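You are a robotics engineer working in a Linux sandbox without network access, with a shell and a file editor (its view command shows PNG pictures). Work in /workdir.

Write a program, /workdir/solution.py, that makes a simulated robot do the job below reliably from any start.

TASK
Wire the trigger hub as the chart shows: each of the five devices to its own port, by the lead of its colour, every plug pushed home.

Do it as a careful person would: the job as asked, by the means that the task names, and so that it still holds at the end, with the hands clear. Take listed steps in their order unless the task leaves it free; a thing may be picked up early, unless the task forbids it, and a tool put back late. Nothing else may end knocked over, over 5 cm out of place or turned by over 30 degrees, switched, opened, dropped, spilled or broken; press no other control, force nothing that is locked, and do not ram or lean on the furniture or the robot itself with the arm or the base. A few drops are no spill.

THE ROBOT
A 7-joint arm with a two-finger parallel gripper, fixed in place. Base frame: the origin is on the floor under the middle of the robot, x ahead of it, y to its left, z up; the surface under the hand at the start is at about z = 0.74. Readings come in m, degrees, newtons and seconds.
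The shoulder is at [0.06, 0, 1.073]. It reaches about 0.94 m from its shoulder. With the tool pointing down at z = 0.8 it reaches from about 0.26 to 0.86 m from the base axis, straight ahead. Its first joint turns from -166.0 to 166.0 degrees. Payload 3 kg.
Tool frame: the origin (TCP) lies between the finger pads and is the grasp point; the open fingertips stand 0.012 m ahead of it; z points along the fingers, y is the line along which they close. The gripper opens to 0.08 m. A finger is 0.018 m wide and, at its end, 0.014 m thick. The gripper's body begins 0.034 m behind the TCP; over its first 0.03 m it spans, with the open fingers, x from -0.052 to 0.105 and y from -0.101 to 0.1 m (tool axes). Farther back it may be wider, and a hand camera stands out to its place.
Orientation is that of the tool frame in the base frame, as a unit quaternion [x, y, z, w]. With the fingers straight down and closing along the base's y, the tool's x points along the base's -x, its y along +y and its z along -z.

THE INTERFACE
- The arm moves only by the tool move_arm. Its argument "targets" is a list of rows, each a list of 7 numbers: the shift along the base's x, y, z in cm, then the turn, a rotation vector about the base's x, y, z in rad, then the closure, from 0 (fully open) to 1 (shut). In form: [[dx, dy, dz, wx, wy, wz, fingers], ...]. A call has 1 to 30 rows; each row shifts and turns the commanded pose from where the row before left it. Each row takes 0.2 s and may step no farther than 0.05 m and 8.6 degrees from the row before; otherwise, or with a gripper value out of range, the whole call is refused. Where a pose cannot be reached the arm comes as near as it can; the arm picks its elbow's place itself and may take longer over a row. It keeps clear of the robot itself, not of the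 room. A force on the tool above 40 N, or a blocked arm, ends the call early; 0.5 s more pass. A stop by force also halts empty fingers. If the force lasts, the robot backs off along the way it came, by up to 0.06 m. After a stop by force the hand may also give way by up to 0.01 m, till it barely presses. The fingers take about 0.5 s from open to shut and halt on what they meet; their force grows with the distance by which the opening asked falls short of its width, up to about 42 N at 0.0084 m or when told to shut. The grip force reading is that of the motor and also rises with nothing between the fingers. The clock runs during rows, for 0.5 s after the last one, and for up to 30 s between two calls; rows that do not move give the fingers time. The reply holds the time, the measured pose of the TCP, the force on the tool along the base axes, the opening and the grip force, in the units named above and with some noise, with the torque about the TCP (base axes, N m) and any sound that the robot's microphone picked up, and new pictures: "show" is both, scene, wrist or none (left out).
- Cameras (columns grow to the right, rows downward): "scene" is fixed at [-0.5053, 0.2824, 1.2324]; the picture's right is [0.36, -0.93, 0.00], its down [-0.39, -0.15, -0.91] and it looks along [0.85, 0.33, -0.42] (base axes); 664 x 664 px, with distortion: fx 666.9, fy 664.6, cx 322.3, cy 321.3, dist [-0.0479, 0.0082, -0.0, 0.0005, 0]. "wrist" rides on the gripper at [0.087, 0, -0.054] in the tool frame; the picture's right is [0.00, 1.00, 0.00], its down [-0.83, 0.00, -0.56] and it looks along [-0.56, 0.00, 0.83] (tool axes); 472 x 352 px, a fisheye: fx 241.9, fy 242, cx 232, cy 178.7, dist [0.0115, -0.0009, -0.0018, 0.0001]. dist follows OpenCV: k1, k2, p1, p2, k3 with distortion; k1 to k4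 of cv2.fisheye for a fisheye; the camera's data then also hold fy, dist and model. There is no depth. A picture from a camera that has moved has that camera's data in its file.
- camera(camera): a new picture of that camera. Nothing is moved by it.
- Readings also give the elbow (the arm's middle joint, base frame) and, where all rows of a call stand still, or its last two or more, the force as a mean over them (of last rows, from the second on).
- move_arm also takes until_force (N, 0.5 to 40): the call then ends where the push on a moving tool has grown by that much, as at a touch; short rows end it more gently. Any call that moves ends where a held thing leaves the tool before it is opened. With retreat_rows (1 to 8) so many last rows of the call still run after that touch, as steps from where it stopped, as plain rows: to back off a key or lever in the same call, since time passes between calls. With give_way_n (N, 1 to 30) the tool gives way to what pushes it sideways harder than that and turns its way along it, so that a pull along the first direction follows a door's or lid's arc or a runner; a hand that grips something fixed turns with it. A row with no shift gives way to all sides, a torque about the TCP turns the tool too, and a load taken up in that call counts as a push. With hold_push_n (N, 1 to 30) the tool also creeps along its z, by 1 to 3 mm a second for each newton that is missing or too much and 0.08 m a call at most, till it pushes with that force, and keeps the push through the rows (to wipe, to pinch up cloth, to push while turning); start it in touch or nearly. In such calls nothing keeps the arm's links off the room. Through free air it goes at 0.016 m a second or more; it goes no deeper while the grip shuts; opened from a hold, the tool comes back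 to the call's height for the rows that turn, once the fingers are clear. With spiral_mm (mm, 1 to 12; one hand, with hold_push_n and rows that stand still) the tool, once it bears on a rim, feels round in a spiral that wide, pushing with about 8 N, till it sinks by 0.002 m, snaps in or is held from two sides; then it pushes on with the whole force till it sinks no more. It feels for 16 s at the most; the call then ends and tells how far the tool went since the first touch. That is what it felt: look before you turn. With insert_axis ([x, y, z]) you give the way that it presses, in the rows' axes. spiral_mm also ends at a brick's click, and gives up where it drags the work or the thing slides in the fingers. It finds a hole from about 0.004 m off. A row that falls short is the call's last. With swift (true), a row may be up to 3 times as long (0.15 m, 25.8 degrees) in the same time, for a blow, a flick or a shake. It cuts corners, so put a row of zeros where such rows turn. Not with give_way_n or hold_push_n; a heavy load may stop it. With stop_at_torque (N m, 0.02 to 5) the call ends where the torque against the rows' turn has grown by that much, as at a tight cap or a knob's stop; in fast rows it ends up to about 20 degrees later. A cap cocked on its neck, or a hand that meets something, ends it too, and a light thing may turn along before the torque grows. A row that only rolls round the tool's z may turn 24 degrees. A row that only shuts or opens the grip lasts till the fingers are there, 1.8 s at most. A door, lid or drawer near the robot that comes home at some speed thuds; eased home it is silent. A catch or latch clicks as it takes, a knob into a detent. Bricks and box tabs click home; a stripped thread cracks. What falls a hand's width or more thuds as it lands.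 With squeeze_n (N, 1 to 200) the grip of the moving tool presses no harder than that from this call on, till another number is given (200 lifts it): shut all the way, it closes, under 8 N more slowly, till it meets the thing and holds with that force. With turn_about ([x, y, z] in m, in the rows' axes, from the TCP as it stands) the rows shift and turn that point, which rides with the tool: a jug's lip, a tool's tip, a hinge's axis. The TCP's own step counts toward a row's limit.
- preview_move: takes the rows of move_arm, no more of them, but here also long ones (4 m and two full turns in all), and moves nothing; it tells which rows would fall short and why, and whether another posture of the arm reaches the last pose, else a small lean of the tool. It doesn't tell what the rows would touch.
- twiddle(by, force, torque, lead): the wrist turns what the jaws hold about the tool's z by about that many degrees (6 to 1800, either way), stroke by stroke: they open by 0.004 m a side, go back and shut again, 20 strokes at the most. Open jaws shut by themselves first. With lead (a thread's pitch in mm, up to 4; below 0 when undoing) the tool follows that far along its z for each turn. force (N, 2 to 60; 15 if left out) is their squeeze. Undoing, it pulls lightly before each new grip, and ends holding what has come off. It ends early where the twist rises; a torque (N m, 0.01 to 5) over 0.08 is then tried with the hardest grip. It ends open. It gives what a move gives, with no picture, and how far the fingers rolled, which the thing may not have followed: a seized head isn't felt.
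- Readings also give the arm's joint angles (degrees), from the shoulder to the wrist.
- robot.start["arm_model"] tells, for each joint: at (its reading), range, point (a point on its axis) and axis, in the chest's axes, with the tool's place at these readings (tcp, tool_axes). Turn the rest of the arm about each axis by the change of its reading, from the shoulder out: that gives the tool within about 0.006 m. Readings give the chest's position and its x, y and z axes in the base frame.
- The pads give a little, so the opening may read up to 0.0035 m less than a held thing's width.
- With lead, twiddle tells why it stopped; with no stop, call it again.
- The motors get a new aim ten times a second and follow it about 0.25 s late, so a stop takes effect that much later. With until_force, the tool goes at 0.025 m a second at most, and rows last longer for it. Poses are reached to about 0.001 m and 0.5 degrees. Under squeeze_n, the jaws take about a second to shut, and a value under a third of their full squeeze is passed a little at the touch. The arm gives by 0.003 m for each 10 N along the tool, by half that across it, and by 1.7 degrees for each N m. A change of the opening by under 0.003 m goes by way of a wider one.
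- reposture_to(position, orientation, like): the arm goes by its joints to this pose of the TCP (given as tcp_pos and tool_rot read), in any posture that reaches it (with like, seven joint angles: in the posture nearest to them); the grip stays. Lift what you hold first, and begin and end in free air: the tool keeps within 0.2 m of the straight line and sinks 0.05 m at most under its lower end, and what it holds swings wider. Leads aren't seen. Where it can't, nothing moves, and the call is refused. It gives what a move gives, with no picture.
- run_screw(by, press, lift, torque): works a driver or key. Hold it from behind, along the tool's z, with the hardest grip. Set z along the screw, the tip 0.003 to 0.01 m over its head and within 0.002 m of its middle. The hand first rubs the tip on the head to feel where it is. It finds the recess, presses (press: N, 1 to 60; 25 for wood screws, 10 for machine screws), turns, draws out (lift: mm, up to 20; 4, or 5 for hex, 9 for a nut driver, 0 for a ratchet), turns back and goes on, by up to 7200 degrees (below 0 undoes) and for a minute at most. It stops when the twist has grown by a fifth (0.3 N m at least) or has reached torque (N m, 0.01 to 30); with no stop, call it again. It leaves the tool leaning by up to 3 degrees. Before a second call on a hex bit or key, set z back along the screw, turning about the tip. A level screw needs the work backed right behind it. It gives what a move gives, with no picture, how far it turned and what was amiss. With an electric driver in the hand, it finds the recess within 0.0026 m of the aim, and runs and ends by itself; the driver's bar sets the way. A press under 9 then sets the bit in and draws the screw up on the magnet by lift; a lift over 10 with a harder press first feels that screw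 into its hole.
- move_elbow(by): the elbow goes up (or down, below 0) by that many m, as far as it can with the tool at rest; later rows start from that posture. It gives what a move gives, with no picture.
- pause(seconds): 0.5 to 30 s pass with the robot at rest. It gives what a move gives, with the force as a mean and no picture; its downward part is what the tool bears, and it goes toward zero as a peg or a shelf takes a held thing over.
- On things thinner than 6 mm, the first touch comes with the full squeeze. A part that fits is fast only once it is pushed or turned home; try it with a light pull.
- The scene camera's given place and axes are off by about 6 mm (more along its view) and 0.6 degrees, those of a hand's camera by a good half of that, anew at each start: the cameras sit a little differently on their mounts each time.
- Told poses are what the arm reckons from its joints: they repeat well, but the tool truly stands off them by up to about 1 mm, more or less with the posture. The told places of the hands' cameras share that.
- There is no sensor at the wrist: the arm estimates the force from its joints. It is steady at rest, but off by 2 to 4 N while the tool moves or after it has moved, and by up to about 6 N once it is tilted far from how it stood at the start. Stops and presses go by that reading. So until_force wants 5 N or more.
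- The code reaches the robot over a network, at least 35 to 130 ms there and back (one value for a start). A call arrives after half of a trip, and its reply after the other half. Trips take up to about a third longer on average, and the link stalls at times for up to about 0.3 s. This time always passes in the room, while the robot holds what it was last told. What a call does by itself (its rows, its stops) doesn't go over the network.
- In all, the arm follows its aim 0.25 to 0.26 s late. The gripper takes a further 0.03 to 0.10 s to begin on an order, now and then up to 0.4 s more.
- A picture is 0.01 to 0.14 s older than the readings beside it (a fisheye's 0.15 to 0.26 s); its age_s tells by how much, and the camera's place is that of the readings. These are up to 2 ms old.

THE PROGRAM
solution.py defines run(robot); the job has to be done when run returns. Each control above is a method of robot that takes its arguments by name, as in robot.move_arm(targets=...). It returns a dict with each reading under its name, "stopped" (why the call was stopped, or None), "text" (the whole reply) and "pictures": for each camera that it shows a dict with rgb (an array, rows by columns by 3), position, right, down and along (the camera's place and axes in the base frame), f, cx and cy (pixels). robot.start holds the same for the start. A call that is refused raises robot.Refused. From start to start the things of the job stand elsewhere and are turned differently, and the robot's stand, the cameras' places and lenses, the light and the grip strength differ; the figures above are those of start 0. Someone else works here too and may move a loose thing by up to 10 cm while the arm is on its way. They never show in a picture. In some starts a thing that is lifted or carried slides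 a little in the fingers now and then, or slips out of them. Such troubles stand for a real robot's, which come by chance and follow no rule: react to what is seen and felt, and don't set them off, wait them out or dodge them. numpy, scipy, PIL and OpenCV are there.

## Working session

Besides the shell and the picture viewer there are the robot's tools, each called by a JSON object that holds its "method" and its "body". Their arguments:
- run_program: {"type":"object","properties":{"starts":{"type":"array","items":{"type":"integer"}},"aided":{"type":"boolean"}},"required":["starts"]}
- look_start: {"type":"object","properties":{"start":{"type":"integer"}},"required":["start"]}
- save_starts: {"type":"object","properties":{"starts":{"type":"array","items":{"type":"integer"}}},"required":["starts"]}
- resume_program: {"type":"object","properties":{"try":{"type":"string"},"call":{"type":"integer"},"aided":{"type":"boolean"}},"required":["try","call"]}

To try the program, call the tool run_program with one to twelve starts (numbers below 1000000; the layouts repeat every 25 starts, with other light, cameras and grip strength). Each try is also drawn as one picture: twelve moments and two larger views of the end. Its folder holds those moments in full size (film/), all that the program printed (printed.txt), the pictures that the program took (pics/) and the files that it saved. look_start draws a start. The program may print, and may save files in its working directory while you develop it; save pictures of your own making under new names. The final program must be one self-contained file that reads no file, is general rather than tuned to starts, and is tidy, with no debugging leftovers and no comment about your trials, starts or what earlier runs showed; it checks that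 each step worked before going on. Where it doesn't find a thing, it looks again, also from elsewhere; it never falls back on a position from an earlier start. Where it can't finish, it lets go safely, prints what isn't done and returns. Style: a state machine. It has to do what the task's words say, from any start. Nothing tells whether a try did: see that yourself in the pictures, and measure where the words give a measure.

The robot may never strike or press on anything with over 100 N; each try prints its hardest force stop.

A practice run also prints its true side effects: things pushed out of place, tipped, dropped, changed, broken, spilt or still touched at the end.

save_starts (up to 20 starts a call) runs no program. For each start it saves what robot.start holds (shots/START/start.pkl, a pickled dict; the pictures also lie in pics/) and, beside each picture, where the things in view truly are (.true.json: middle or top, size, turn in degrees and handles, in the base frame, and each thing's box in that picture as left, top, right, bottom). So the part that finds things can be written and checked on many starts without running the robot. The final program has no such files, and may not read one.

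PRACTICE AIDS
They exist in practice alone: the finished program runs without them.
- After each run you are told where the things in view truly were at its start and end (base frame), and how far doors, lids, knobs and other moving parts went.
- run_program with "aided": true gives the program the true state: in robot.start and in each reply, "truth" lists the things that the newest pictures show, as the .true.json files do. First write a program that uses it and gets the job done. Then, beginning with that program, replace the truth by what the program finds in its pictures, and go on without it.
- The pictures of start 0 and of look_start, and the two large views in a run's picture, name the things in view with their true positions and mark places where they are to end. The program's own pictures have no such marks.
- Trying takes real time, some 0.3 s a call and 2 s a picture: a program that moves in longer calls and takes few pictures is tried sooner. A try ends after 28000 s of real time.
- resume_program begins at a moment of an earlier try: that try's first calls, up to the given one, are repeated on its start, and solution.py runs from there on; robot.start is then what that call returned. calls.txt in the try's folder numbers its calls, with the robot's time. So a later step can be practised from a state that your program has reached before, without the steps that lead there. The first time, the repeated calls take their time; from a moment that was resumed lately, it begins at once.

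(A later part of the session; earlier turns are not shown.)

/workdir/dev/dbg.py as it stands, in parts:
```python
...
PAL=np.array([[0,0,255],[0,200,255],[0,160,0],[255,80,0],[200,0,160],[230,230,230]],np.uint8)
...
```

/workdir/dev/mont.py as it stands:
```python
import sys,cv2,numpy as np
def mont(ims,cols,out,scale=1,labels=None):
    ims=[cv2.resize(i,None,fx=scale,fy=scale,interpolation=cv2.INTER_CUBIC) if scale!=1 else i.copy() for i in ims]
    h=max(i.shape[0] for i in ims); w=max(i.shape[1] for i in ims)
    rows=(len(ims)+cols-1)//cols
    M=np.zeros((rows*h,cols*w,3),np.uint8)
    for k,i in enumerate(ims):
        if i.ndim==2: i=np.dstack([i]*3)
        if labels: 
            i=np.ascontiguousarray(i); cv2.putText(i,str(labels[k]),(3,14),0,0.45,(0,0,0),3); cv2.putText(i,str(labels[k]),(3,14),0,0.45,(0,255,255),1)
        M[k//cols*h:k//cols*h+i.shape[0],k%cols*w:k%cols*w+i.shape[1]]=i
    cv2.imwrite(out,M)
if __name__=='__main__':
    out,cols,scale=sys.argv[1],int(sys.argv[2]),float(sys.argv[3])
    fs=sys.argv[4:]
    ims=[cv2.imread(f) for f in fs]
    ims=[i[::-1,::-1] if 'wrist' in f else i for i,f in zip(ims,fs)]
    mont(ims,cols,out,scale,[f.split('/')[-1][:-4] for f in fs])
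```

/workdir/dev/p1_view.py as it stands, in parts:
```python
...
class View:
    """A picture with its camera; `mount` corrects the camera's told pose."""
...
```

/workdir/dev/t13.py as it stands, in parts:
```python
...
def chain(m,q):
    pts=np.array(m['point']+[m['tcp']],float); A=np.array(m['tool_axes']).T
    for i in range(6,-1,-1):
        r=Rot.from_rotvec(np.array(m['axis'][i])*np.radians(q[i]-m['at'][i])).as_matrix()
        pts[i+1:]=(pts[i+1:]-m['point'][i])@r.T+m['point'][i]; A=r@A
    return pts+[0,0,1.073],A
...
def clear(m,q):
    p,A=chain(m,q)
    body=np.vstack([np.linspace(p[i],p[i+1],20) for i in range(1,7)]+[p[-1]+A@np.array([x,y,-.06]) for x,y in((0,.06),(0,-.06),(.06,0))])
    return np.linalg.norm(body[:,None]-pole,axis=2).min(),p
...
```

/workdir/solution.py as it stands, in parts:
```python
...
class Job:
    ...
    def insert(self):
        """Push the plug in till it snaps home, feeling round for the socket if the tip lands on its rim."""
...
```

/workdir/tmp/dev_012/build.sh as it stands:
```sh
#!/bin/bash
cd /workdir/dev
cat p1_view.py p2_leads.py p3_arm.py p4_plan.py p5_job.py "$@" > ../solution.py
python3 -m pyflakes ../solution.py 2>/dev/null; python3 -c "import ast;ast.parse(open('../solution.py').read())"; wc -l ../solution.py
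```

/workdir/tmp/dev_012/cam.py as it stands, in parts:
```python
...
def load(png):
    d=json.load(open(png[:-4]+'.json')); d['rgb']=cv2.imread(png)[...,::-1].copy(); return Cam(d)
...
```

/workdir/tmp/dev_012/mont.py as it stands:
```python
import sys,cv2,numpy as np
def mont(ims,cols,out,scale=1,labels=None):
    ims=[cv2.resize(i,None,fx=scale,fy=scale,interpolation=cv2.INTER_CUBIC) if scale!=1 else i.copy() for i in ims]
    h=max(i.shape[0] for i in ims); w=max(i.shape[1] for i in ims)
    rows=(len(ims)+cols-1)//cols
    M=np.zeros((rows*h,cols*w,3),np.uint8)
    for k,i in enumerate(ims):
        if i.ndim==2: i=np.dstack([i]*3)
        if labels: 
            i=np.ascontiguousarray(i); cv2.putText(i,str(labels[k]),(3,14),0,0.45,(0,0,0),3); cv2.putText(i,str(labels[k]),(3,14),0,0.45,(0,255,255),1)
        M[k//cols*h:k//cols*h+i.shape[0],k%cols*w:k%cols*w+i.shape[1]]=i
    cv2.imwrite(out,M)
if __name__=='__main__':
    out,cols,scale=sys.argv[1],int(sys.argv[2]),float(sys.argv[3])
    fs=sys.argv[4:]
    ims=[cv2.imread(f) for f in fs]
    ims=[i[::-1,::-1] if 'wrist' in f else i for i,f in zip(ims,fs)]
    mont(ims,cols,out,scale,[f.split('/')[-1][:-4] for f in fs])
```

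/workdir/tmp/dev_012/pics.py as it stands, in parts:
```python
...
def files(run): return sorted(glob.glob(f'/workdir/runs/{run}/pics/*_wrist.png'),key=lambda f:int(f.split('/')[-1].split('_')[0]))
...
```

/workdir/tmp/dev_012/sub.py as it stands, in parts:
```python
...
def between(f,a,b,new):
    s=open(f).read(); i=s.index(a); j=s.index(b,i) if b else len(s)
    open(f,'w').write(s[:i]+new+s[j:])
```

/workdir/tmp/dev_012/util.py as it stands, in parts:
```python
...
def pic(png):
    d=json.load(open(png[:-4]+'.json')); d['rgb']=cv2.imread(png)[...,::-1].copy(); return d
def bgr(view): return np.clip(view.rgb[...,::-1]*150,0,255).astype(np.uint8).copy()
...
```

```bash
cd /workdir/dev; cat util.py pics.py sub.py stats.py lg.sh t13.py; ls ../runs; ls ../runs/014_start28 | head -20; ls ../runs/014_start28/pics | wc -l
```

```text
import json,cv2,numpy as np,glob
from mont import mont
def pic(png):
    d=json.load(open(png[:-4]+'.json')); d['rgb']=cv2.imread(png)[...,::-1].copy(); return d
def bgr(view): return np.clip(view.rgb[...,::-1]*150,0,255).astype(np.uint8).copy()
from scipy.spatial.transform import Rotation as _R
def reading_of(p,width=0.0):
    """tool pose from the told camera pose"""
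    C=np.array([p['right'],p['down'],p['along']],float); u,_,vt=np.linalg.svd(C); C=u@vt
    a=np.arctan2(0.56,0.83)
    T=np.array([[0,1,0],[-np.cos(a),0,-np.sin(a)],[-np.sin(a),0,np.cos(a)]])
    A=C.T@T
    return dict(tcp_pos=np.array(p['position'])-A@np.array([0.087,0,-0.054]),tool_rot=_R.from_matrix(A).as_quat(),grip_width=width)
# usage: pics.py run cols scale idx...   (idx = p-number of the log)
import sys,glob,cv2
from mont import mont
def files(run): return sorted(glob.glob(f'/workdir/runs/{run}/pics/*_wrist.png'),key=lambda f:int(f.split('/')[-1].split('_')[0]))
if __name__=='__main__':
    fs=files(sys.argv[1]); idx=[]
    for a in sys.argv[4:]:
        idx+=list(range(int(a.split('-')[0]),int(a.split('-')[-1])+1))
    mont([cv2.imread(fs[i])[::-1,::-1] for i in idx],int(sys.argv[2]),'/workdir/tmp/m.png',float(sys.argv[3]),['p%d %s'%(i,fs[i].split('/')[-1][:-10]) for i in idx])
def sub(f,*pairs):
    s=open(f).read()
    for a,b in pairs:
        assert s.count(a)==1,(f,a,s.count(a))
        s=s.replace(a,b)
    open(f,'w').write(s)
def between(f,a,b,new):
    s=open(f).read(); i=s.index(a); j=s.index(b,i) if b else len(s)
    open(f,'w').write(s[:i]+new+s[j:])
import sys,re,glob
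for run in sys.argv[1:]:
    L=open(run+'/log.txt').read().split('\n'); print('==',run)
    seats=[]
    for i,l in enumerate(L):
        if "['HELD']" in l:
            m=re.search(r"HELD'\] (\w+) m=(\S+) d (\[.*?\]) \S+ (\S+) err (\[.*?\]) yaw (\S+) pitch (\S+) tilt (\S+) .*prior err (\[.*?\])",l)
            n=re.search(r"SLID'\] (\w+) m=(\S+) d (\[.*?\]) \S+ (\S+) err (\[.*?\])",L[i+1])
            if m and n: print(l.split(']')[0],m[1],'H m',m[2],'d',m[3],'err',m[5],'| S m',n[2],'d',n[3],n[4],'| tilt',m[8],'prior',m[9])
            elif not m: print(l[:70],'|',L[i+1][15:75])
        if '] insert' in l:
            sp=any('spiral' in x for x in L[i-2:i]); nx=[x for x in L[i:i+3] if 'seat' in x]
            print('      ',l.split('] ',1)[1][11:],'SPIRAL' if sp else '',nx[0].split('seat')[1] if nx else '')
        if 'RAISED' in l: print('   !!',l[:150])
#!/bin/bash
# lg.sh run [from-line]
cut -c1-${W:-230} /workdir/runs/$1/log.txt | sed -e 's/stopped in row \([0-9]*\): the force on the tool changed.*/STOP \1/' -e 's/ q \[.*//' | tail -n +${2:-1}
import pickle,numpy as np
from scipy.spatial.transform import Rotation as Rot
def chain(m,q):
    pts=np.array(m['point']+[m['tcp']],float); A=np.array(m['tool_axes']).T
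    for i in range(6,-1,-1):
        r=Rot.from_rotvec(np.array(m['axis'][i])*np.radians(q[i]-m['at'][i])).as_matrix()
        pts[i+1:]=(pts[i+1:]-m['point'][i])@r.T+m['point'][i]; A=r@A
    return pts+[0,0,1.073],A
pole=np.vstack([np.linspace([-.16,.18,.74],[-.16,.18,1.5],77),np.linspace([-.106,.133,1.56],[-.188,.289,1.51],20)])
def clear(m,q):
    p,A=chain(m,q)
    body=np.vstack([np.linspace(p[i],p[i+1],20) for i in range(1,7)]+[p[-1]+A@np.array([x,y,-.06]) for x,y in((0,.06),(0,-.06),(.06,0))])
    return np.linalg.norm(body[:,None]-pole,axis=2).min(),p
for s in [11,36,61,111,161,79,53,7,0,1,6,8]:
    d=pickle.load(open(f'../shots/{s}/start.pkl','rb')); m=d['arm_model']; q=np.array(m['at'])
    a=q.copy(); a[3]=40
    W=[q,a,np.array([45,-25,0,40,0,75,0.]),np.array([45,-10,0,130,0,60,0.])]
    out=[];P=[]
    for u,v in zip(W,W[1:]):
        c=[clear(m,x) for x in np.linspace(u,v,20)]; out.append([round(x[0],2) for x in c[::4]]+[round(min(x[0] for x in c),3)]); P+=[x[1][-1] for x in c]
    print(s,out,np.min(P,0).round(2),np.max(P,0).round(2))
002_start1
003_start1
004_start1
005_start1
006_start0
006_start1
006_start7
006_start8
007_start1
007_start7
008_start1
008_start3
008_start7
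008_start8
009_start0
009_start1
010_start0
010_start1
010_start3
010_start8
011_start0
011_start1
011_start3
011_start8
012_start0
012_start1
012_start2
012_start4
012_start5
012_start6
012_start7
012_start9
013_start25
013_start35
013_start36
013_start4
013_start5
013_start9
014_start26
014_start27
014_start28
014_start31
014_start32
014_start33
014_start36
014_start54
016_start30
017_start11
017_start111
017_start161
017_start36
017_start53
017_start61
017_start79
calls.txt
film
film.png
fit_0066.pkl
fit_0068.pkl
fit_0089.pkl
fit_0091.pkl
fit_0113.pkl
fit_0115.pkl
fit_0136.pkl
fit_0138.pkl
fit_0162.pkl
fit_0164.pkl
fit_0183.pkl
fit_0185.pkl
fit_0209.pkl
fit_0211.pkl
fit_0234.pkl
fit_0236.pkl
fit_0258.pkl
1080
```

```bash
cd /workdir/dev; cat > t14.py <<'E'
import glob,cv2,numpy as np
from pics import files
def old(rgb):
    sample = rgb[::4, ::4].reshape(-1, 3); light = sample.mean(1)
    pale = (light > np.percentile(light, 50)) & (np.ptp(sample, axis=1) < 0.25 * light)
    return np.median(sample[pale] if pale.any() else sample, 0)
def new(rgb):
    sample = rgb[::4, ::4].reshape(-1, 3)
    bright = sample[sample.mean(1) >= np.median(sample.mean(1))]
    ratio = bright/np.maximum(np.median(bright,0),1)
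    pale = np.ptp(ratio,axis=1) < 0.25*ratio.mean(1)
    return np.median(bright[pale] if pale.any() else bright, 0)
for r in sorted(glob.glob('/workdir/runs/01[2-4]*')):
    fs=files(r.split('/')[-1])[::2]
    O=[];N=[]
    for f in fs:
        im=cv2.imread(f)[...,::-1].astype(np.float32); O.append(old(im)); N.append(new(im))
    O=np.array(O);N=np.array(N)
    ch=lambda X:X[:,[0,2]]/X[:,1:2]
    print(r.split('/')[-1],len(fs),'old',np.median(ch(O),0).round(2),np.abs(ch(O)-np.median(ch(N),0)).max(0).round(2),'new',np.median(ch(N),0).round(2),np.abs(ch(N)-np.median(ch(N),0)).max(0).round(2),'lvl',N.mean(1).min().round(),N.mean(1).max().round())
for f in sorted(glob.glob('/workdir/shots/*/pics/*scene.png')):
    im=cv2.imread(f)[...,::-1].astype(np.float32); print(f.split('/')[3],old(im),new(im))
E
python3 t14.py
```

```text
012_start0 95 old [0.99 0.97] [0.01 0.01] new [0.99 0.97] [0.01 0.01] lvl 120.0 166.0
012_start1 92 old [0.97 0.93] [0.01 0.01] new [0.97 0.93] [0.01 0.01] lvl 125.0 166.0
012_start2 98 old [1.01 0.98] [0.01 0.02] new [1.01 0.98] [0.01 0.01] lvl 120.0 158.0
012_start4 121 old [0.95 0.99] [0.01 0.02] new [0.95 0.99] [0.01 0.02] lvl 119.0 166.0
012_start5 104 old [0.98 0.96] [0.02 0.02] new [0.98 0.96] [0.02 0.02] lvl 112.0 150.0
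012_start6 97 old [1.03 0.93] [0.01 0.01] new [1.03 0.93] [0.01 0.01] lvl 152.0 213.0
012_start7 95 old [0.97 0.96] [0.01 0.01] new [0.97 0.96] [0.01 0.01] lvl 137.0 186.0
012_start9 66 old [0.97 0.97] [0.01 0.01] new [0.97 0.97] [0.01 0.01] lvl 128.0 185.0
013_start25 68 old [0.95 0.99] [0.01 0.01] new [0.94 0.99] [0.01 0.01] lvl 125.0 187.0
013_start35 74 old [0.98 0.98] [0.01 0.01] new [0.98 0.98] [0.01 0.01] lvl 175.0 232.0
013_start36 1 old [0.95 0.99] [0. 0.] new [0.95 0.99] [0. 0.] lvl 133.0 133.0
013_start4 66 old [0.95 0.98] [0.01 0.02] new [0.95 0.98] [0.01 0.02] lvl 119.0 163.0
013_start5 73 old [0.98 0.96] [0.02 0.02] new [0.98 0.96] [0.02 0.02] lvl 112.0 150.0
013_start9 73 old [0.97 0.97] [0.01 0.01] new [0.97 0.97] [0.01 0.01] lvl 135.0 177.0
014_start26 70 old [1.01 0.93] [0.01 0.01] new [1.01 0.93] [0.01 0.01] lvl 115.0 156.0
014_start27 74 old [1.01 0.96] [0.01 0.01] new [1.01 0.96] [0.01 0.01] lvl 113.0 160.0
014_start28 270 old [0.83 1.04] [0.13 0.3 ] new [0.78 1.13] [0.02 0.02] lvl 141.0 197.0
014_start31 76 old [1.   0.91] [0.01 0.03] new [1.   0.91] [0.02 0.03] lvl 97.0 139.0
014_start32 68 old [1.01 0.97] [0.01 0.01] new [1.01 0.97] [0.01 0.01] lvl 154.0 219.0
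014_start33 81 old [0.96 0.98] [0.01 0.02] new [0.96 0.98] [0.01 0.02] lvl 133.0 181.0
014_start36 1 old [0.95 0.99] [0. 0.] new [0.95 0.99] [0. 0.] lvl 133.0 133.0
014_start54 76 old [1.03 0.94] [0.01 0.02] new [1.03 0.94] [0.01 0.02] lvl 131.0 176.0
0 [169. 178. 176.] [169. 178. 176.]
1 [154. 166. 163.] [154. 165. 163.]
10 [123. 129. 124.] [123. 129. 124.]
107 [141. 146. 145.] [141. 146. 145.]
11 [187. 199. 205.] [187. 199. 205.]
111 [175. 174. 168.] [174. 174. 168.]
136 [144. 143. 134.] [144. 143. 133.]
161 [154. 147. 139.] [154. 147. 139.]
2 [151. 150. 148.] [151. 150. 148.]
28 [175. 168. 162.] [175. 168. 162.]
29 [175. 173. 159.] [175. 173. 159.]
3 [163. 165. 156.] [163. 165. 156.]
30 [178. 173. 164.] [178. 173. 164.]
32 [177. 173. 166.] [177. 172. 166.]
36 [162. 169. 163.] [162. 169. 163.]
4 [163. 166. 161.] [163. 166. 161.]
5 [133. 135. 129.] [133. 135. 129.]
53 [157. 162. 159.] [157. 162. 159.]
55 [159. 163. 159.] [159. 163. 159.]
57 [138. 143. 142.] [138. 143. 142.]
6 [184. 180. 168.] [184. 180. 168.]
61 [154. 159. 151.] [154. 159. 151.]
7 [185. 180. 168.] [185. 180. 168.]
79 [146. 152. 150.] [145. 151. 150.]
8 [147. 152. 150.] [147. 152. 150.]
82 [163. 166. 161.] [163. 166. 161.]
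86 [140. 142. 139.] [140. 141. 139.]
9 [160. 166. 164.] [160. 166. 164.]
```

```bash
cd /workdir/dev; python3 - <<'E'
from sub import *
between('p1_view.py','        light = sample.mean(1)','        hue, saturation, value','''        table = np.median(sample[sample.mean(1) >= np.median(sample.mean(1))], 0)
        self.rgb = rgb / np.maximum(table, 1).astype(np.float32)
''')
E
./build.sh dbg.py; cat > t15.py <<'E'
import sys; sys.path.insert(0,'/workdir')
from solution import *
from util import *; from pics import files
fs=files(sys.argv[1]); ims=[]
for i in map(int,sys.argv[2:]):
    v=View(pic(fs[i])); ims+=[cv2.imread(fs[i]),bgr(v),PAL[v.label]]
mont([i[::-1,::-1] for i in ims],3,'/workdir/tmp/m.png',0.9,['']*len(ims))
E
python3 t15.py 014_start28 19 24 48 174
```

```text
1380 ../solution.py
```

View /workdir/tmp/m.png

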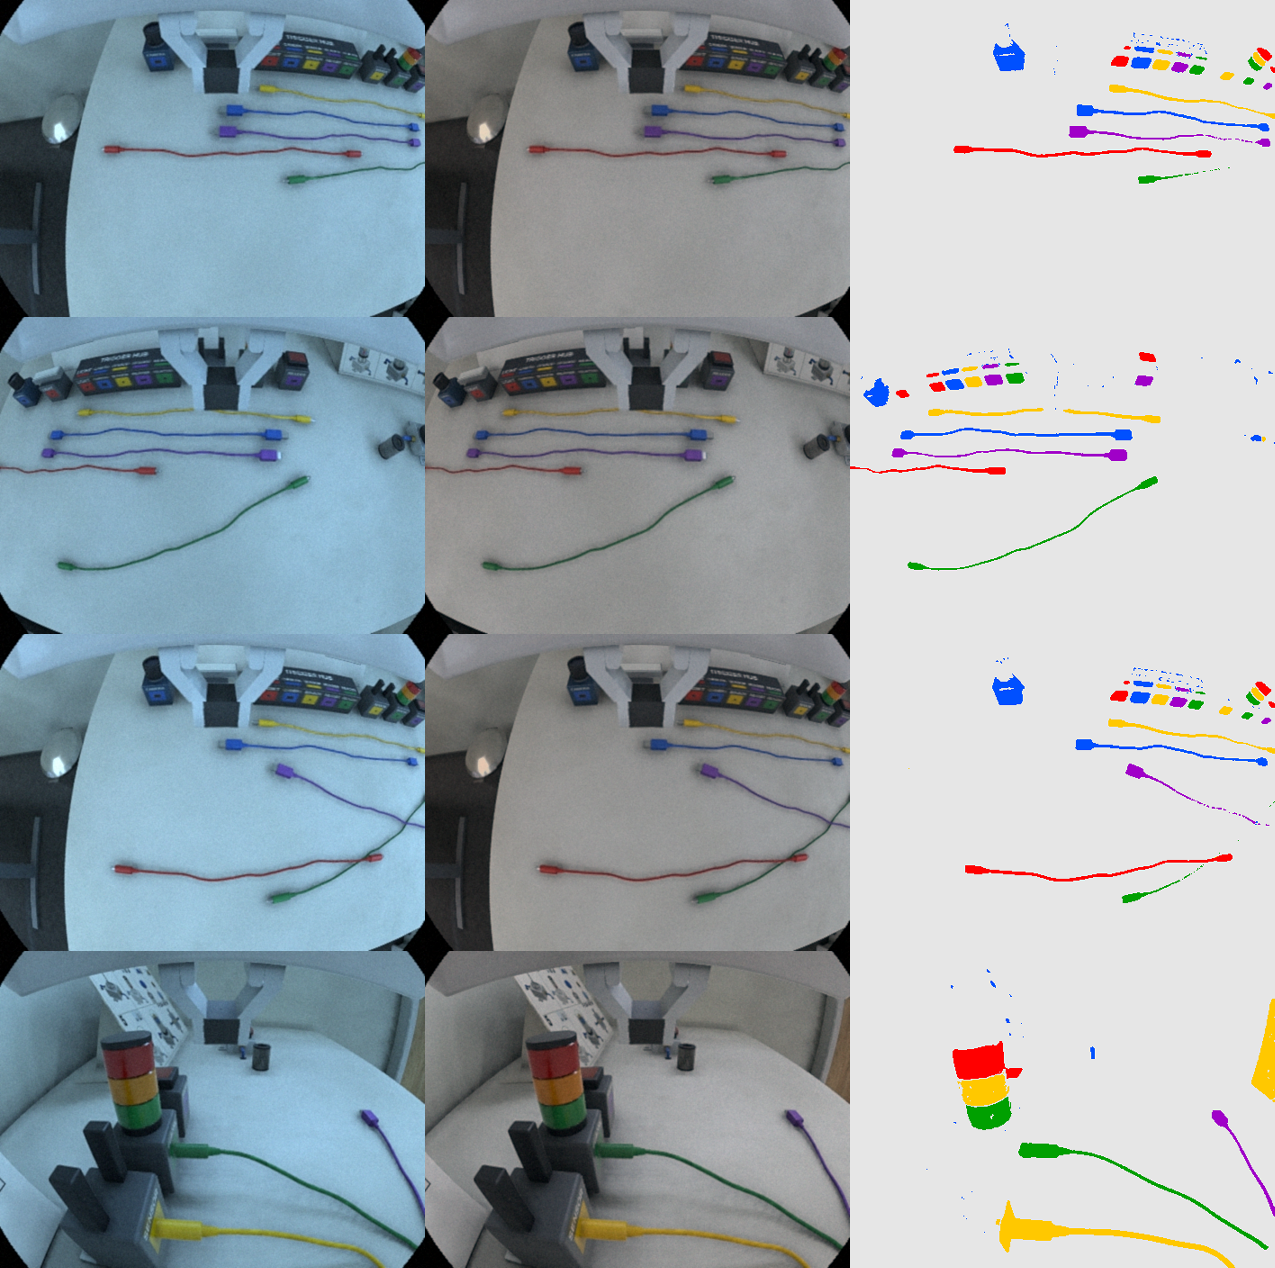

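```bash
cd /workdir/dev; cat > t16.py <<'E'
import pickle,numpy as np,glob
exec(open('t13.py').read().split('for s in')[0])
np.set_printoptions(precision=3,suppress=True,linewidth=200)
for s in [11,36,111,161,61,79,53,7,86,136,3,28,32,57,82,107]:
    d=pickle.load(open(f'../shots/{s}/start.pkl','rb')); m=d['arm_model']; q=np.array(m['at'])
    p,A=chain(m,q)
    print(s,q.round(),'elbow',p[3],'wrist',p[5],'tcp',p[7],'clr %.3f'%clear(m,q)[0])
print(m['point'],m['axis'],m['at'])
E
python3 t16.py; cat ../runs/017_start161/printed.txt; cat ../runs/017_start61/printed.txt ../runs/017_start53/printed.txt; cat ../runs/017_start36/printed.txt
```

```text
11 [ 54. -38.  67. 140.  39.  63.  95.] elbow [-0.099 -0.091  1.343] wrist [-0.185  0.274  1.227] tcp [-0.194  0.362  1.02 ] clr 0.004
36 [ 57. -41.  61. 134.  37.  73.  98.] elbow [-0.098 -0.112  1.336] wrist [-0.2    0.264  1.286] tcp [-0.212  0.351  1.079] clr 0.020
111 [ 60. -41.  59. 133.  36.  74. 101.] elbow [-0.088 -0.116  1.34 ] wrist [-0.211  0.255  1.302] tcp [-0.228  0.342  1.095] clr 0.025
161 [ 55. -54.  65. 131.  48.  82.  99.] elbow [-0.136 -0.15   1.286] wrist [-0.255  0.224  1.289] tcp [-0.268  0.311  1.083] clr 0.078
61 [ 56. -43.  53. 135.  34.  77.  91.] elbow [-0.097 -0.111  1.337] wrist [-0.152  0.277  1.317] tcp [-0.154  0.365  1.11 ] clr 0.023
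79 [ 58. -48.  52. 138.  36.  79.  90.] elbow [-0.101 -0.135  1.323] wrist [-0.152  0.255  1.317] tcp [-0.152  0.343  1.11 ] clr 0.020
53 [ 54. -46.  55. 144.  39.  71.  85.] elbow [-0.108 -0.117  1.327] wrist [-0.124  0.27   1.261] tcp [-0.116  0.357  1.054] clr 0.040
7 [ 56. -19.  46. 143.  17.  52.  90.] elbow [-0.015 -0.005  1.391] wrist [-0.039  0.345  1.215] tcp [-0.039  0.433  1.008] clr 0.132
86 [ 61. -23.  31. 139.  13.  61.  83.] elbow [-0.005 -0.029  1.392] wrist [0.019 0.346 1.279] tcp [0.029 0.434 1.072] clr 0.168
136 [ 48. -11.   1. 139.   0.  52.  49.] elbow [0.073 0.017 1.399] wrist [0.307 0.281 1.225] tcp [0.365 0.347 1.018] clr 0.268
3 [ 72.  -6.  15. 128.   2.  58.  86.] elbow [0.054 0.052 1.395] wrist [0.079 0.419 1.26 ] tcp [0.086 0.507 1.053] clr 0.222
28 [ 47.  -7.  56. 129.   7.  55.  99.] elbow [0.014 0.052 1.392] wrist [-0.054  0.408  1.242] tcp [-0.069  0.495  1.035] clr 0.147
32 [ 47. -14.  -1. 143.  -0.  51.  47.] elbow [0.063 0.002 1.4  ] wrist [0.303 0.257 1.222] tcp [0.363 0.322 1.015] clr 0.268
57 [ 73. -19.  13. 143.   5.  56.  83.] elbow [ 0.035 -0.022  1.398] wrist [0.075 0.34  1.25 ] tcp [0.087 0.427 1.043] clr 0.216
82 [ 57. -11.   1. 128.   0.  63.  58.] elbow [0.069 0.018 1.399] wrist [0.267 0.342 1.298] tcp [0.313 0.417 1.091] clr 0.264
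107 [ 95.  -9.  20. 123.   3.  65. 113.] elbow [0.03  0.026 1.397] wrist [-0.122  0.378  1.312] tcp [-0.155  0.46   1.105] clr 0.114
[[0.06, 0.0, 0.0], [0.06, 0.0, 0.0], [0.0638, -0.0483, 0.3123], [0.0301, 0.0261, 0.3242], [-0.1216, 0.3783, 0.2395], [-0.1216, 0.3783, 0.2395], [-0.1555, 0.4596, 0.1325]] [[0.0, 0.0, 1.0], [-0.9969, -0.0791, 0.0], [0.0121, -0.1527, 0.9882], [-0.9126, -0.4055, -0.0515], [-0.3496, 0.8396, -0.4157], [-0.9232, -0.3843, 0.0002], [-0.0003, 0.0, -1.0]] [94.54, -8.81, 19.63, 122.9, 3.26, 65.43, 112.72]
[0.024 0.731 0.74 ] [55.2, -54.0, 65.3, 131.4, 47.9, 82.2, 98.7]
it found no way there; nothing moved
   [ 55. -54.  65. 104.  48.  82.  99.] [55.6, -53.3, 65.6, 104.2, 46.9, 81.6, 99.1] [-0.4371, 0.2731, 1.2419] None 4.4
   [ 55. -54.  65.  77.  48.  82.  99.] [55.5, -53.3, 65.9, 77.0, 46.8, 81.7, 99.0] [-0.5603, 0.1355, 1.3885] None 6.0
   [ 55. -54.  65.  50.  48.  82.  99.] [56.0, -52.9, 67.1, 50.3, 45.4, 81.3, 99.1] [-0.6103, -0.0715, 1.488] None 7.5
   [ 52. -44.  44.  50.  32.  80.  66.] [52.6, -44.1, 43.7, 50.5, 31.2, 79.4, 65.8] [-0.3928, 0.1201, 1.7058] None 9.1
   [ 48. -35.  22.  50.  16.  77.  33.] [49.1, -34.4, 22.1, 49.7, 14.9, 77.4, 33.4] [-0.0796, 0.2128, 1.8198] None 11.4
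   [ 45. -25.   0.  50.   0.  75.   0.] [43.5, -25.4, 0.2, 50.7, 1.4, 74.6, -0.6] [0.2349, 0.1747, 1.8278] None 13.1
   [ 45. -20.   0.  77.   0.  70.   0.] [41.7, -20.2, 2.0, 76.9, 1.6, 69.9, -0.8] [0.3868, 0.3272, 1.6252] None 15.4
   [ 45. -15.   0. 103.   0.  65.   0.] [43.0, -15.2, 1.7, 103.4, 0.5, 64.9, -0.5] [0.4495, 0.3889, 1.3484] None 17.0
   [ 45. -10.   0. 130.   0.  60.   0.] [41.3, -10.2, 3.5, 130.1, 0.7, 60.0, -0.6] [0.4049, 0.3442, 1.0713] None 18.5
   [ 95.  10.   0. 115.   0.  65.   8.] [91.5, 10.4, 3.0, 117.4, 0.8, 62.1, 7.0] [0.015, 0.5411, 0.9798] None 21.4
   [105.  10.   0. 115.   0.  65. -72.] [102.6, 5.9, 2.8, 123.8, 0.0, 50.2, -72.2] [-0.0863, 0.5304, 0.9896] None 24.0
   [105.  10.   0. 115.   0.  65. -72.] [102.4, 5.9, 3.0, 123.8, -0.1, 50.3, -72.0] [-0.0858, 0.5306, 0.9898] None 24.9
0.345 90 0 ['ok to 0.54', 'ok to 0.54']
   [105.  10.   0. 115.   0.  65. -72.] [102.4, 5.9, 3.0, 123.8, -0.1, 50.3, -72.0] [-0.0859, 0.5306, 0.9898] None 25.8
   [105.  10.   0. 115.   0.  65. -72.] [102.4, 5.9, 3.0, 123.8, -0.1, 50.3, -72.0] [-0.0859, 0.5306, 0.9898] None 26.6
0.345 90 25 ['ok to 0.49', 'ok to 0.49']
   [105.  10.   0. 115.   0.  65.  18.] [103.1, 5.9, 2.2, 123.8, -0.2, 50.3, 18.3] [-0.0857, 0.531, 0.9898] None 29.6
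   [105.  10.   0. 115.   0.  65.  18.] [103.1, 5.9, 2.3, 123.8, -0.2, 50.3, 18.2] [-0.0857, 0.531, 0.9897] None 30.5
0.345 0 0 ['ok to 0.54', 'ok to 0.54']
   [105.  10.   0. 115.   0.  65. 108.] [104.1, 5.9, 1.3, 123.8, -0.4, 50.3, 108.3] [-0.0857, 0.5311, 0.9898] None 33.4
   [105.  10.   0. 115.   0.  65. 108.] [104.1, 5.9, 1.3, 123.8, -0.4, 50.3, 108.2] [-0.0856, 0.5311, 0.9898] None 34.3
0.345 -90 0 ['0.160 118 body', '0.205 123 body']
   [105.  10.   0. 115.   0.  65. -72.] [97.1, 6.0, 8.4, 123.8, -0.9, 50.2, -71.1] [-0.0862, 0.5311, 0.9898] None 39.4
   [105.  10.   0. 115.   0.  65. -72.] [97.1, 6.0, 8.4, 123.9, -0.9, 50.2, -71.1] [-0.0858, 0.5311, 0.9898] None 40.3
0.265 90 0 ['ok to 0.54', 'ok to 0.54']
   [105.  10.   0. 115.   0.  65. -72.] [97.1, 6.0, 8.4, 123.9, -0.9, 50.2, -71.1] [-0.0858, 0.5311, 0.9898] None 41.1
   [105.  10.   0. 115.   0.  65. -72.] [97.1, 6.0, 8.4, 123.9, -0.9, 50.2, -71.1] [-0.0858, 0.5311, 0.9898] None 42.0
0.265 90 25 ['ok to 0.49', 'ok to 0.49']
   [105.  10.   0. 115.   0.  65.  18.] [105.2, 6.0, 0.1, 123.7, 0.0, 50.4, 18.3] [-0.0857, 0.531, 0.9896] None 45.0
   [105.  10.   0. 115.   0.  65.  18.] [105.2, 6.0, 0.1, 123.7, 0.0, 50.4, 18.2] [-0.0857, 0.531, 0.9898] None 45.9
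0.265 0 0 ['ok to 0.54', 'ok to 0.54']
   [105.  10.   0. 115.   0.  65. 108.] [106.1, 6.0, -0.7, 123.7, 0.0, 50.4, 108.1] [-0.0857, 0.531, 0.9897] None 48.8
   [105.  10.   0. 115.   0.  65. 108.] [106.0, 6.0, -0.7, 123.7, 0.0, 50.4, 108.0] [-0.0856, 0.531, 0.9898] None 49.7
0.265 -90 0 ['0.235 121 body', '0.280 124 body']
   [105.  10.   0. 115.   0.  65. -72.] [97.6, 5.9, 7.9, 124.0, -1.1, 50.0, -71.0] [-0.0857, 0.531, 0.9898] None 54.8
   [105.  10.   0. 115.   0.  65. -72.] [97.6, 5.9, 7.9, 124.0, -1.1, 50.1, -71.0] [-0.0858, 0.5309, 0.9899] None 55.6
0.155 90 0 ['0.505 132 would fall short: row 28, 29, 30 (row 28: the arm is stretched; short by 0.008 m and 0.0 d', '0.490 132 would fall short: row 27, 28, 29, 30 (row 27: the arm is stretched; short by 0.006 m and 0']
   [105.  10.   0. 115.   0.  65. -72.] [97.6, 5.9, 7.9, 124.0, -1.1, 50.1, -71.0] [-0.0858, 0.5309, 0.9899] None 56.5
   [105.  10.   0. 115.   0.  65. -72.] [97.6, 5.9, 7.9, 124.0, -1.1, 50.1, -71.0] [-0.0858, 0.5309, 0.9899] None 57.4
0.155 90 25 ['ok to 0.49', 'ok to 0.49']
   [105.  10.   0. 115.   0.  65.  18.] [105.8, 5.8, -0.4, 123.9, -0.3, 50.1, 18.3] [-0.0862, 0.5309, 0.9899] None 60.4
   [105.  10.   0. 115.   0.  65.  18.] [105.8, 5.8, -0.4, 123.9, -0.3, 50.1, 18.2] [-0.0861, 0.5309, 0.9899] None 61.2
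0.155 0 0 ['0.505 132 would fall short: row 28, 29, 30 (row 28: the arm is stretched; short by 0.007 m and 0.0 d', '0.490 132 would fall short: row 27, 28, 29, 30 (row 27: the arm is stretched; short by 0.005 m and 0']
   [105.  10.   0. 115.   0.  65. 108.] [106.4, 5.8, -1.1, 124.0, 0.2, 50.0, 107.9] [-0.0854, 0.5312, 0.9899] None 64.2
   [105.  10.   0. 115.   0.  65. 108.] [106.4, 5.8, -1.1, 124.0, 0.2, 50.0, 107.8] [-0.0854, 0.5312, 0.9899] None 65.1
0.155 -90 0 ['0.355 124 body', '0.370 125 body']
[0.02  0.744 0.74 ] [55.6, -43.1, 53.4, 134.9, 34.3, 76.9, 91.3]
it found no way there; nothing moved
Traceback (most recent call last):
  File "solution.py", line 1298, in run
    arm.reposture(J.facing(0,0.19,0.24,-10)); print('direct',q(),arm.reading['time_s'])
    ~~~~~~~~~~~~~^^^^^^^^^^^^^^^^^^^^^^^^^^^
  File "solution.py", line 635, in reposture
    self.by_joints(pose.place, tool_axes(pose.yaw, pose.lean), like)
    ~~~~~~~~~~~~~~^^^^^^^^^^^^^^^^^^^^^^^^^^^^^^^^^^^^^^^^^^^^^^^^^^
  File "solution.py", line 628, in by_joints
    self.reading = self.robot.reposture_to(position=place.tolist(), like=[float(angle) for angle in like],
                   ~~~~~~~~~~~~~~~~~~~~~~~^^^^^^^^^^^^^^^^^^^^^^^^^^^^^^^^^^^^^^^^^^^^^^^^^^^^^^^^^^^^^^^^
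Refused: it found no way there; nothing moved

During handling of the above exception, another exception occurred:

Traceback (most recent call last):
  File "solution.py", line 1305, in run
    arm.unhook(); arm.reposture(J.facing(0,0.19,0.24,-10))
    ~~~~~~~~~~^^
  File "solution.py", line 652, in unhook
    self.by_joints(*self.tool_at(joints), joints)
    ~~~~~~~~~~~~~~^^^^^^^^^^^^^^^^^^^^^^^^^^^^^^^
  File "solution.py", line 1303, in bj
    b(*a); print('  ',np.round(a[2]),q(),arm.reading['tcp_pos'],arm.reading['stopped'],arm.reading['time_s'])
    ~^^^^
  File "solution.py", line 628, in by_joints
    self.reading = self.robot.reposture_to(position=place.tolist(), like=[float(angle) for angle in like],
                   ~~~~~~~~~~~~~~~~~~~~~~~^^^^^^^^^^^^^^^^^^^^^^^^^^^^^^^^^^^^^^^^^^^^^^^^^^^^^^^^^^^^^^^^
Refused: it found no way there; nothing moved
[0.172 0.74  0.74 ] [54.2, -45.8, 55.3, 144.4, 38.7, 70.7, 84.6]
it found no way there; nothing moved
Traceback (most recent call last):
  File "solution.py", line 1298, in run
    arm.reposture(J.facing(0,0.19,0.24,-10)); print('direct',q(),arm.reading['time_s'])
    ~~~~~~~~~~~~~^^^^^^^^^^^^^^^^^^^^^^^^^^^
  File "solution.py", line 635, in reposture
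    self.by_joints(pose.place, tool_axes(pose.yaw, pose.lean), like)
    ~~~~~~~~~~~~~~^^^^^^^^^^^^^^^^^^^^^^^^^^^^^^^^^^^^^^^^^^^^^^^^^^
  File "solution.py", line 628, in by_joints
    self.reading = self.robot.reposture_to(position=place.tolist(), like=[float(angle) for angle in like],
                   ~~~~~~~~~~~~~~~~~~~~~~~^^^^^^^^^^^^^^^^^^^^^^^^^^^^^^^^^^^^^^^^^^^^^^^^^^^^^^^^^^^^^^^^
Refused: it found no way there; nothing moved

During handling of the above exception, another exception occurred:

Traceback (most recent call last):
  File "solution.py", line 1305, in run
    arm.unhook(); arm.reposture(J.facing(0,0.19,0.24,-10))
    ~~~~~~~~~~^^
  File "solution.py", line 652, in unhook
    self.by_joints(*self.tool_at(joints), joints)
    ~~~~~~~~~~~~~~^^^^^^^^^^^^^^^^^^^^^^^^^^^^^^^
  File "solution.py", line 1303, in bj
    b(*a); print('  ',np.round(a[2]),q(),arm.reading['tcp_pos'],arm.reading['stopped'],arm.reading['time_s'])
    ~^^^^
  File "solution.py", line 628, in by_joints
    self.reading = self.robot.reposture_to(position=place.tolist(), like=[float(angle) for angle in like],
                   ~~~~~~~~~~~~~~~~~~~~~~~^^^^^^^^^^^^^^^^^^^^^^^^^^^^^^^^^^^^^^^^^^^^^^^^^^^^^^^^^^^^^^^^
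Refused: it found no way there; nothing moved
[0.04  0.735 0.74 ] [57.2, -41.5, 60.9, 134.4, 37.3, 72.9, 97.9]
it found no way there; nothing moved
   [ 57. -42.  61. 106.  37.  73.  98.] [57.1, -41.2, 61.0, 106.0, 37.0, 73.1, 98.0] [-0.3699, 0.3542, 1.2849] None 5.7
   [ 57. -42.  61.  78.  37.  73.  98.] [57.1, -41.7, 60.8, 78.2, 37.5, 72.9, 98.0] [-0.4815, 0.2391, 1.4881] None 7.5
   [ 57. -42.  61.  50.  37.  73.  98.] [57.4, -41.1, 61.3, 50.0, 36.7, 72.9, 98.0] [-0.5206, 0.0356, 1.6406] None 9.7
   [ 53. -36.  41.  50.  25.  74.  65.] [53.9, -36.1, 40.4, 50.8, 24.7, 73.0, 65.1] [-0.299, 0.1934, 1.7663] None 11.2
   [ 49. -30.  20.  50.  12.  74.  33.] [50.5, -30.6, 20.3, 50.5, 10.9, 73.8, 33.2] [-0.025, 0.2433, 1.8284] None 13.5
   [ 45. -25.   0.  50.   0.  75.   0.] [45.6, -24.9, -0.2, 49.8, -0.5, 75.1, 0.1] [0.2355, 0.1747, 1.8282] None 15.7
   [ 45. -20.   0.  77.   0.  70.   0.] [43.9, -19.8, 0.6, 76.2, 0.6, 70.4, -0.2] [0.3879, 0.3273, 1.6257] None 17.2
   [ 45. -15.   0. 103.   0.  65.   0.] [42.0, -15.1, 2.6, 103.3, 0.9, 65.1, -0.6] [0.4487, 0.3894, 1.3479] None 18.7
   [ 45. -10.   0. 130.   0.  60.   0.] [40.4, -10.2, 4.5, 130.2, 0.7, 60.0, -0.5] [0.4046, 0.3447, 1.0711] None 20.2
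   [ 92.  10.   0. 115.   0.  65.   2.] [94.0, 10.8, -2.1, 116.8, 0.6, 62.6, 1.6] [0.0407, 0.5446, 0.98] None 23.1
```

```bash
cd /workdir/dev; ls ../runs/017_start61 ../runs/017_start61/film; cat ../runs/017_start61/calls.txt | cut -c1-300
```

```text
../runs/017_start61:
film
film.png
pics
printed.txt
solution.py

../runs/017_start61/film:
00_0s.png
01_0s.png
02_0s.png
03_0s.png
04_0s.png
05_0s.png
06_5s.png
07_5s.png
08_5s.png
09_5s.png
10_5s.png
11_5s.pngcat: ../runs/017_start61/calls.txt: No such file or directory
```

{"method": "save_starts", "body": {"starts": [78,103,104,128,129,132,153,154,157,178,179,182,186,203,204,207,211,228,229,232]}}

```text
shots/78: start.pkl, pics/000_scene.true.json, pics/000_wrist.true.json
shots/103: start.pkl, pics/000_scene.true.json, pics/000_wrist.true.json
shots/104: start.pkl, pics/000_scene.true.json, pics/000_wrist.true.json
shots/128: start.pkl, pics/000_scene.true.json, pics/000_wrist.true.json
shots/129: start.pkl, pics/000_scene.true.json, pics/000_wrist.true.json
shots/132: start.pkl, pics/000_scene.true.json, pics/000_wrist.true.json
shots/153: start.pkl, pics/000_scene.true.json, pics/000_wrist.true.json
shots/154: start.pkl, pics/000_scene.true.json, pics/000_wrist.true.json
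shots/157: start.pkl, pics/000_scene.true.json, pics/000_wrist.true.json
shots/178: start.pkl, pics/000_scene.true.json, pics/000_wrist.true.json
shots/179: start.pkl, pics/000_scene.true.json, pics/000_wrist.true.json
shots/182: start.pkl, pics/000_scene.true.json, pics/000_wrist.true.json
shots/186: start.pkl, pics/000_scene.true.json, pics/000_wrist.true.json
shots/203: start.pkl, pics/000_scene.true.json, pics/000_wrist.true.json
shots/204: start.pkl, pics/000_scene.true.json, pics/000_wrist.true.json
shots/207: start.pkl, pics/000_scene.true.json, pics/000_wrist.true.json
shots/211: start.pkl, pics/000_scene.true.json, pics/000_wrist.true.json
shots/228: start.pkl, pics/000_scene.true.json, pics/000_wrist.true.json
shots/229: start.pkl, pics/000_scene.true.json, pics/000_wrist.true.json
shots/232: start.pkl, pics/000_scene.true.json, pics/000_wrist.true.json
```

{"method": "save_starts", "body": {"starts": [236,253,254,257,261,278,279,282,286,303,304,307,311,328,329,332,336,353,354,357]}}

```text
shots/236: start.pkl, pics/000_scene.true.json, pics/000_wrist.true.json
shots/253: start.pkl, pics/000_scene.true.json, pics/000_wrist.true.json
shots/254: start.pkl, pics/000_scene.true.json, pics/000_wrist.true.json
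shots/257: start.pkl, pics/000_scene.true.json, pics/000_wrist.true.json
shots/261: start.pkl, pics/000_scene.true.json, pics/000_wrist.true.json
shots/278: start.pkl, pics/000_scene.true.json, pics/000_wrist.true.json
shots/279: start.pkl, pics/000_scene.true.json, pics/000_wrist.true.json
shots/282: start.pkl, pics/000_scene.true.json, pics/000_wrist.true.json
shots/286: start.pkl, pics/000_scene.true.json, pics/000_wrist.true.json
shots/303: start.pkl, pics/000_scene.true.json, pics/000_wrist.true.json
shots/304: start.pkl, pics/000_scene.true.json, pics/000_wrist.true.json
shots/307: start.pkl, pics/000_scene.true.json, pics/000_wrist.true.json
shots/311: start.pkl, pics/000_scene.true.json, pics/000_wrist.true.json
shots/328: start.pkl, pics/000_scene.true.json, pics/000_wrist.true.json
shots/329: start.pkl, pics/000_scene.true.json, pics/000_wrist.true.json
shots/332: start.pkl, pics/000_scene.true.json, pics/000_wrist.true.json
shots/336: start.pkl, pics/000_scene.true.json, pics/000_wrist.true.json
shots/353: start.pkl, pics/000_scene.true.json, pics/000_wrist.true.json
shots/354: start.pkl, pics/000_scene.true.json, pics/000_wrist.true.json
shots/357: start.pkl, pics/000_scene.true.json, pics/000_wrist.true.json
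```

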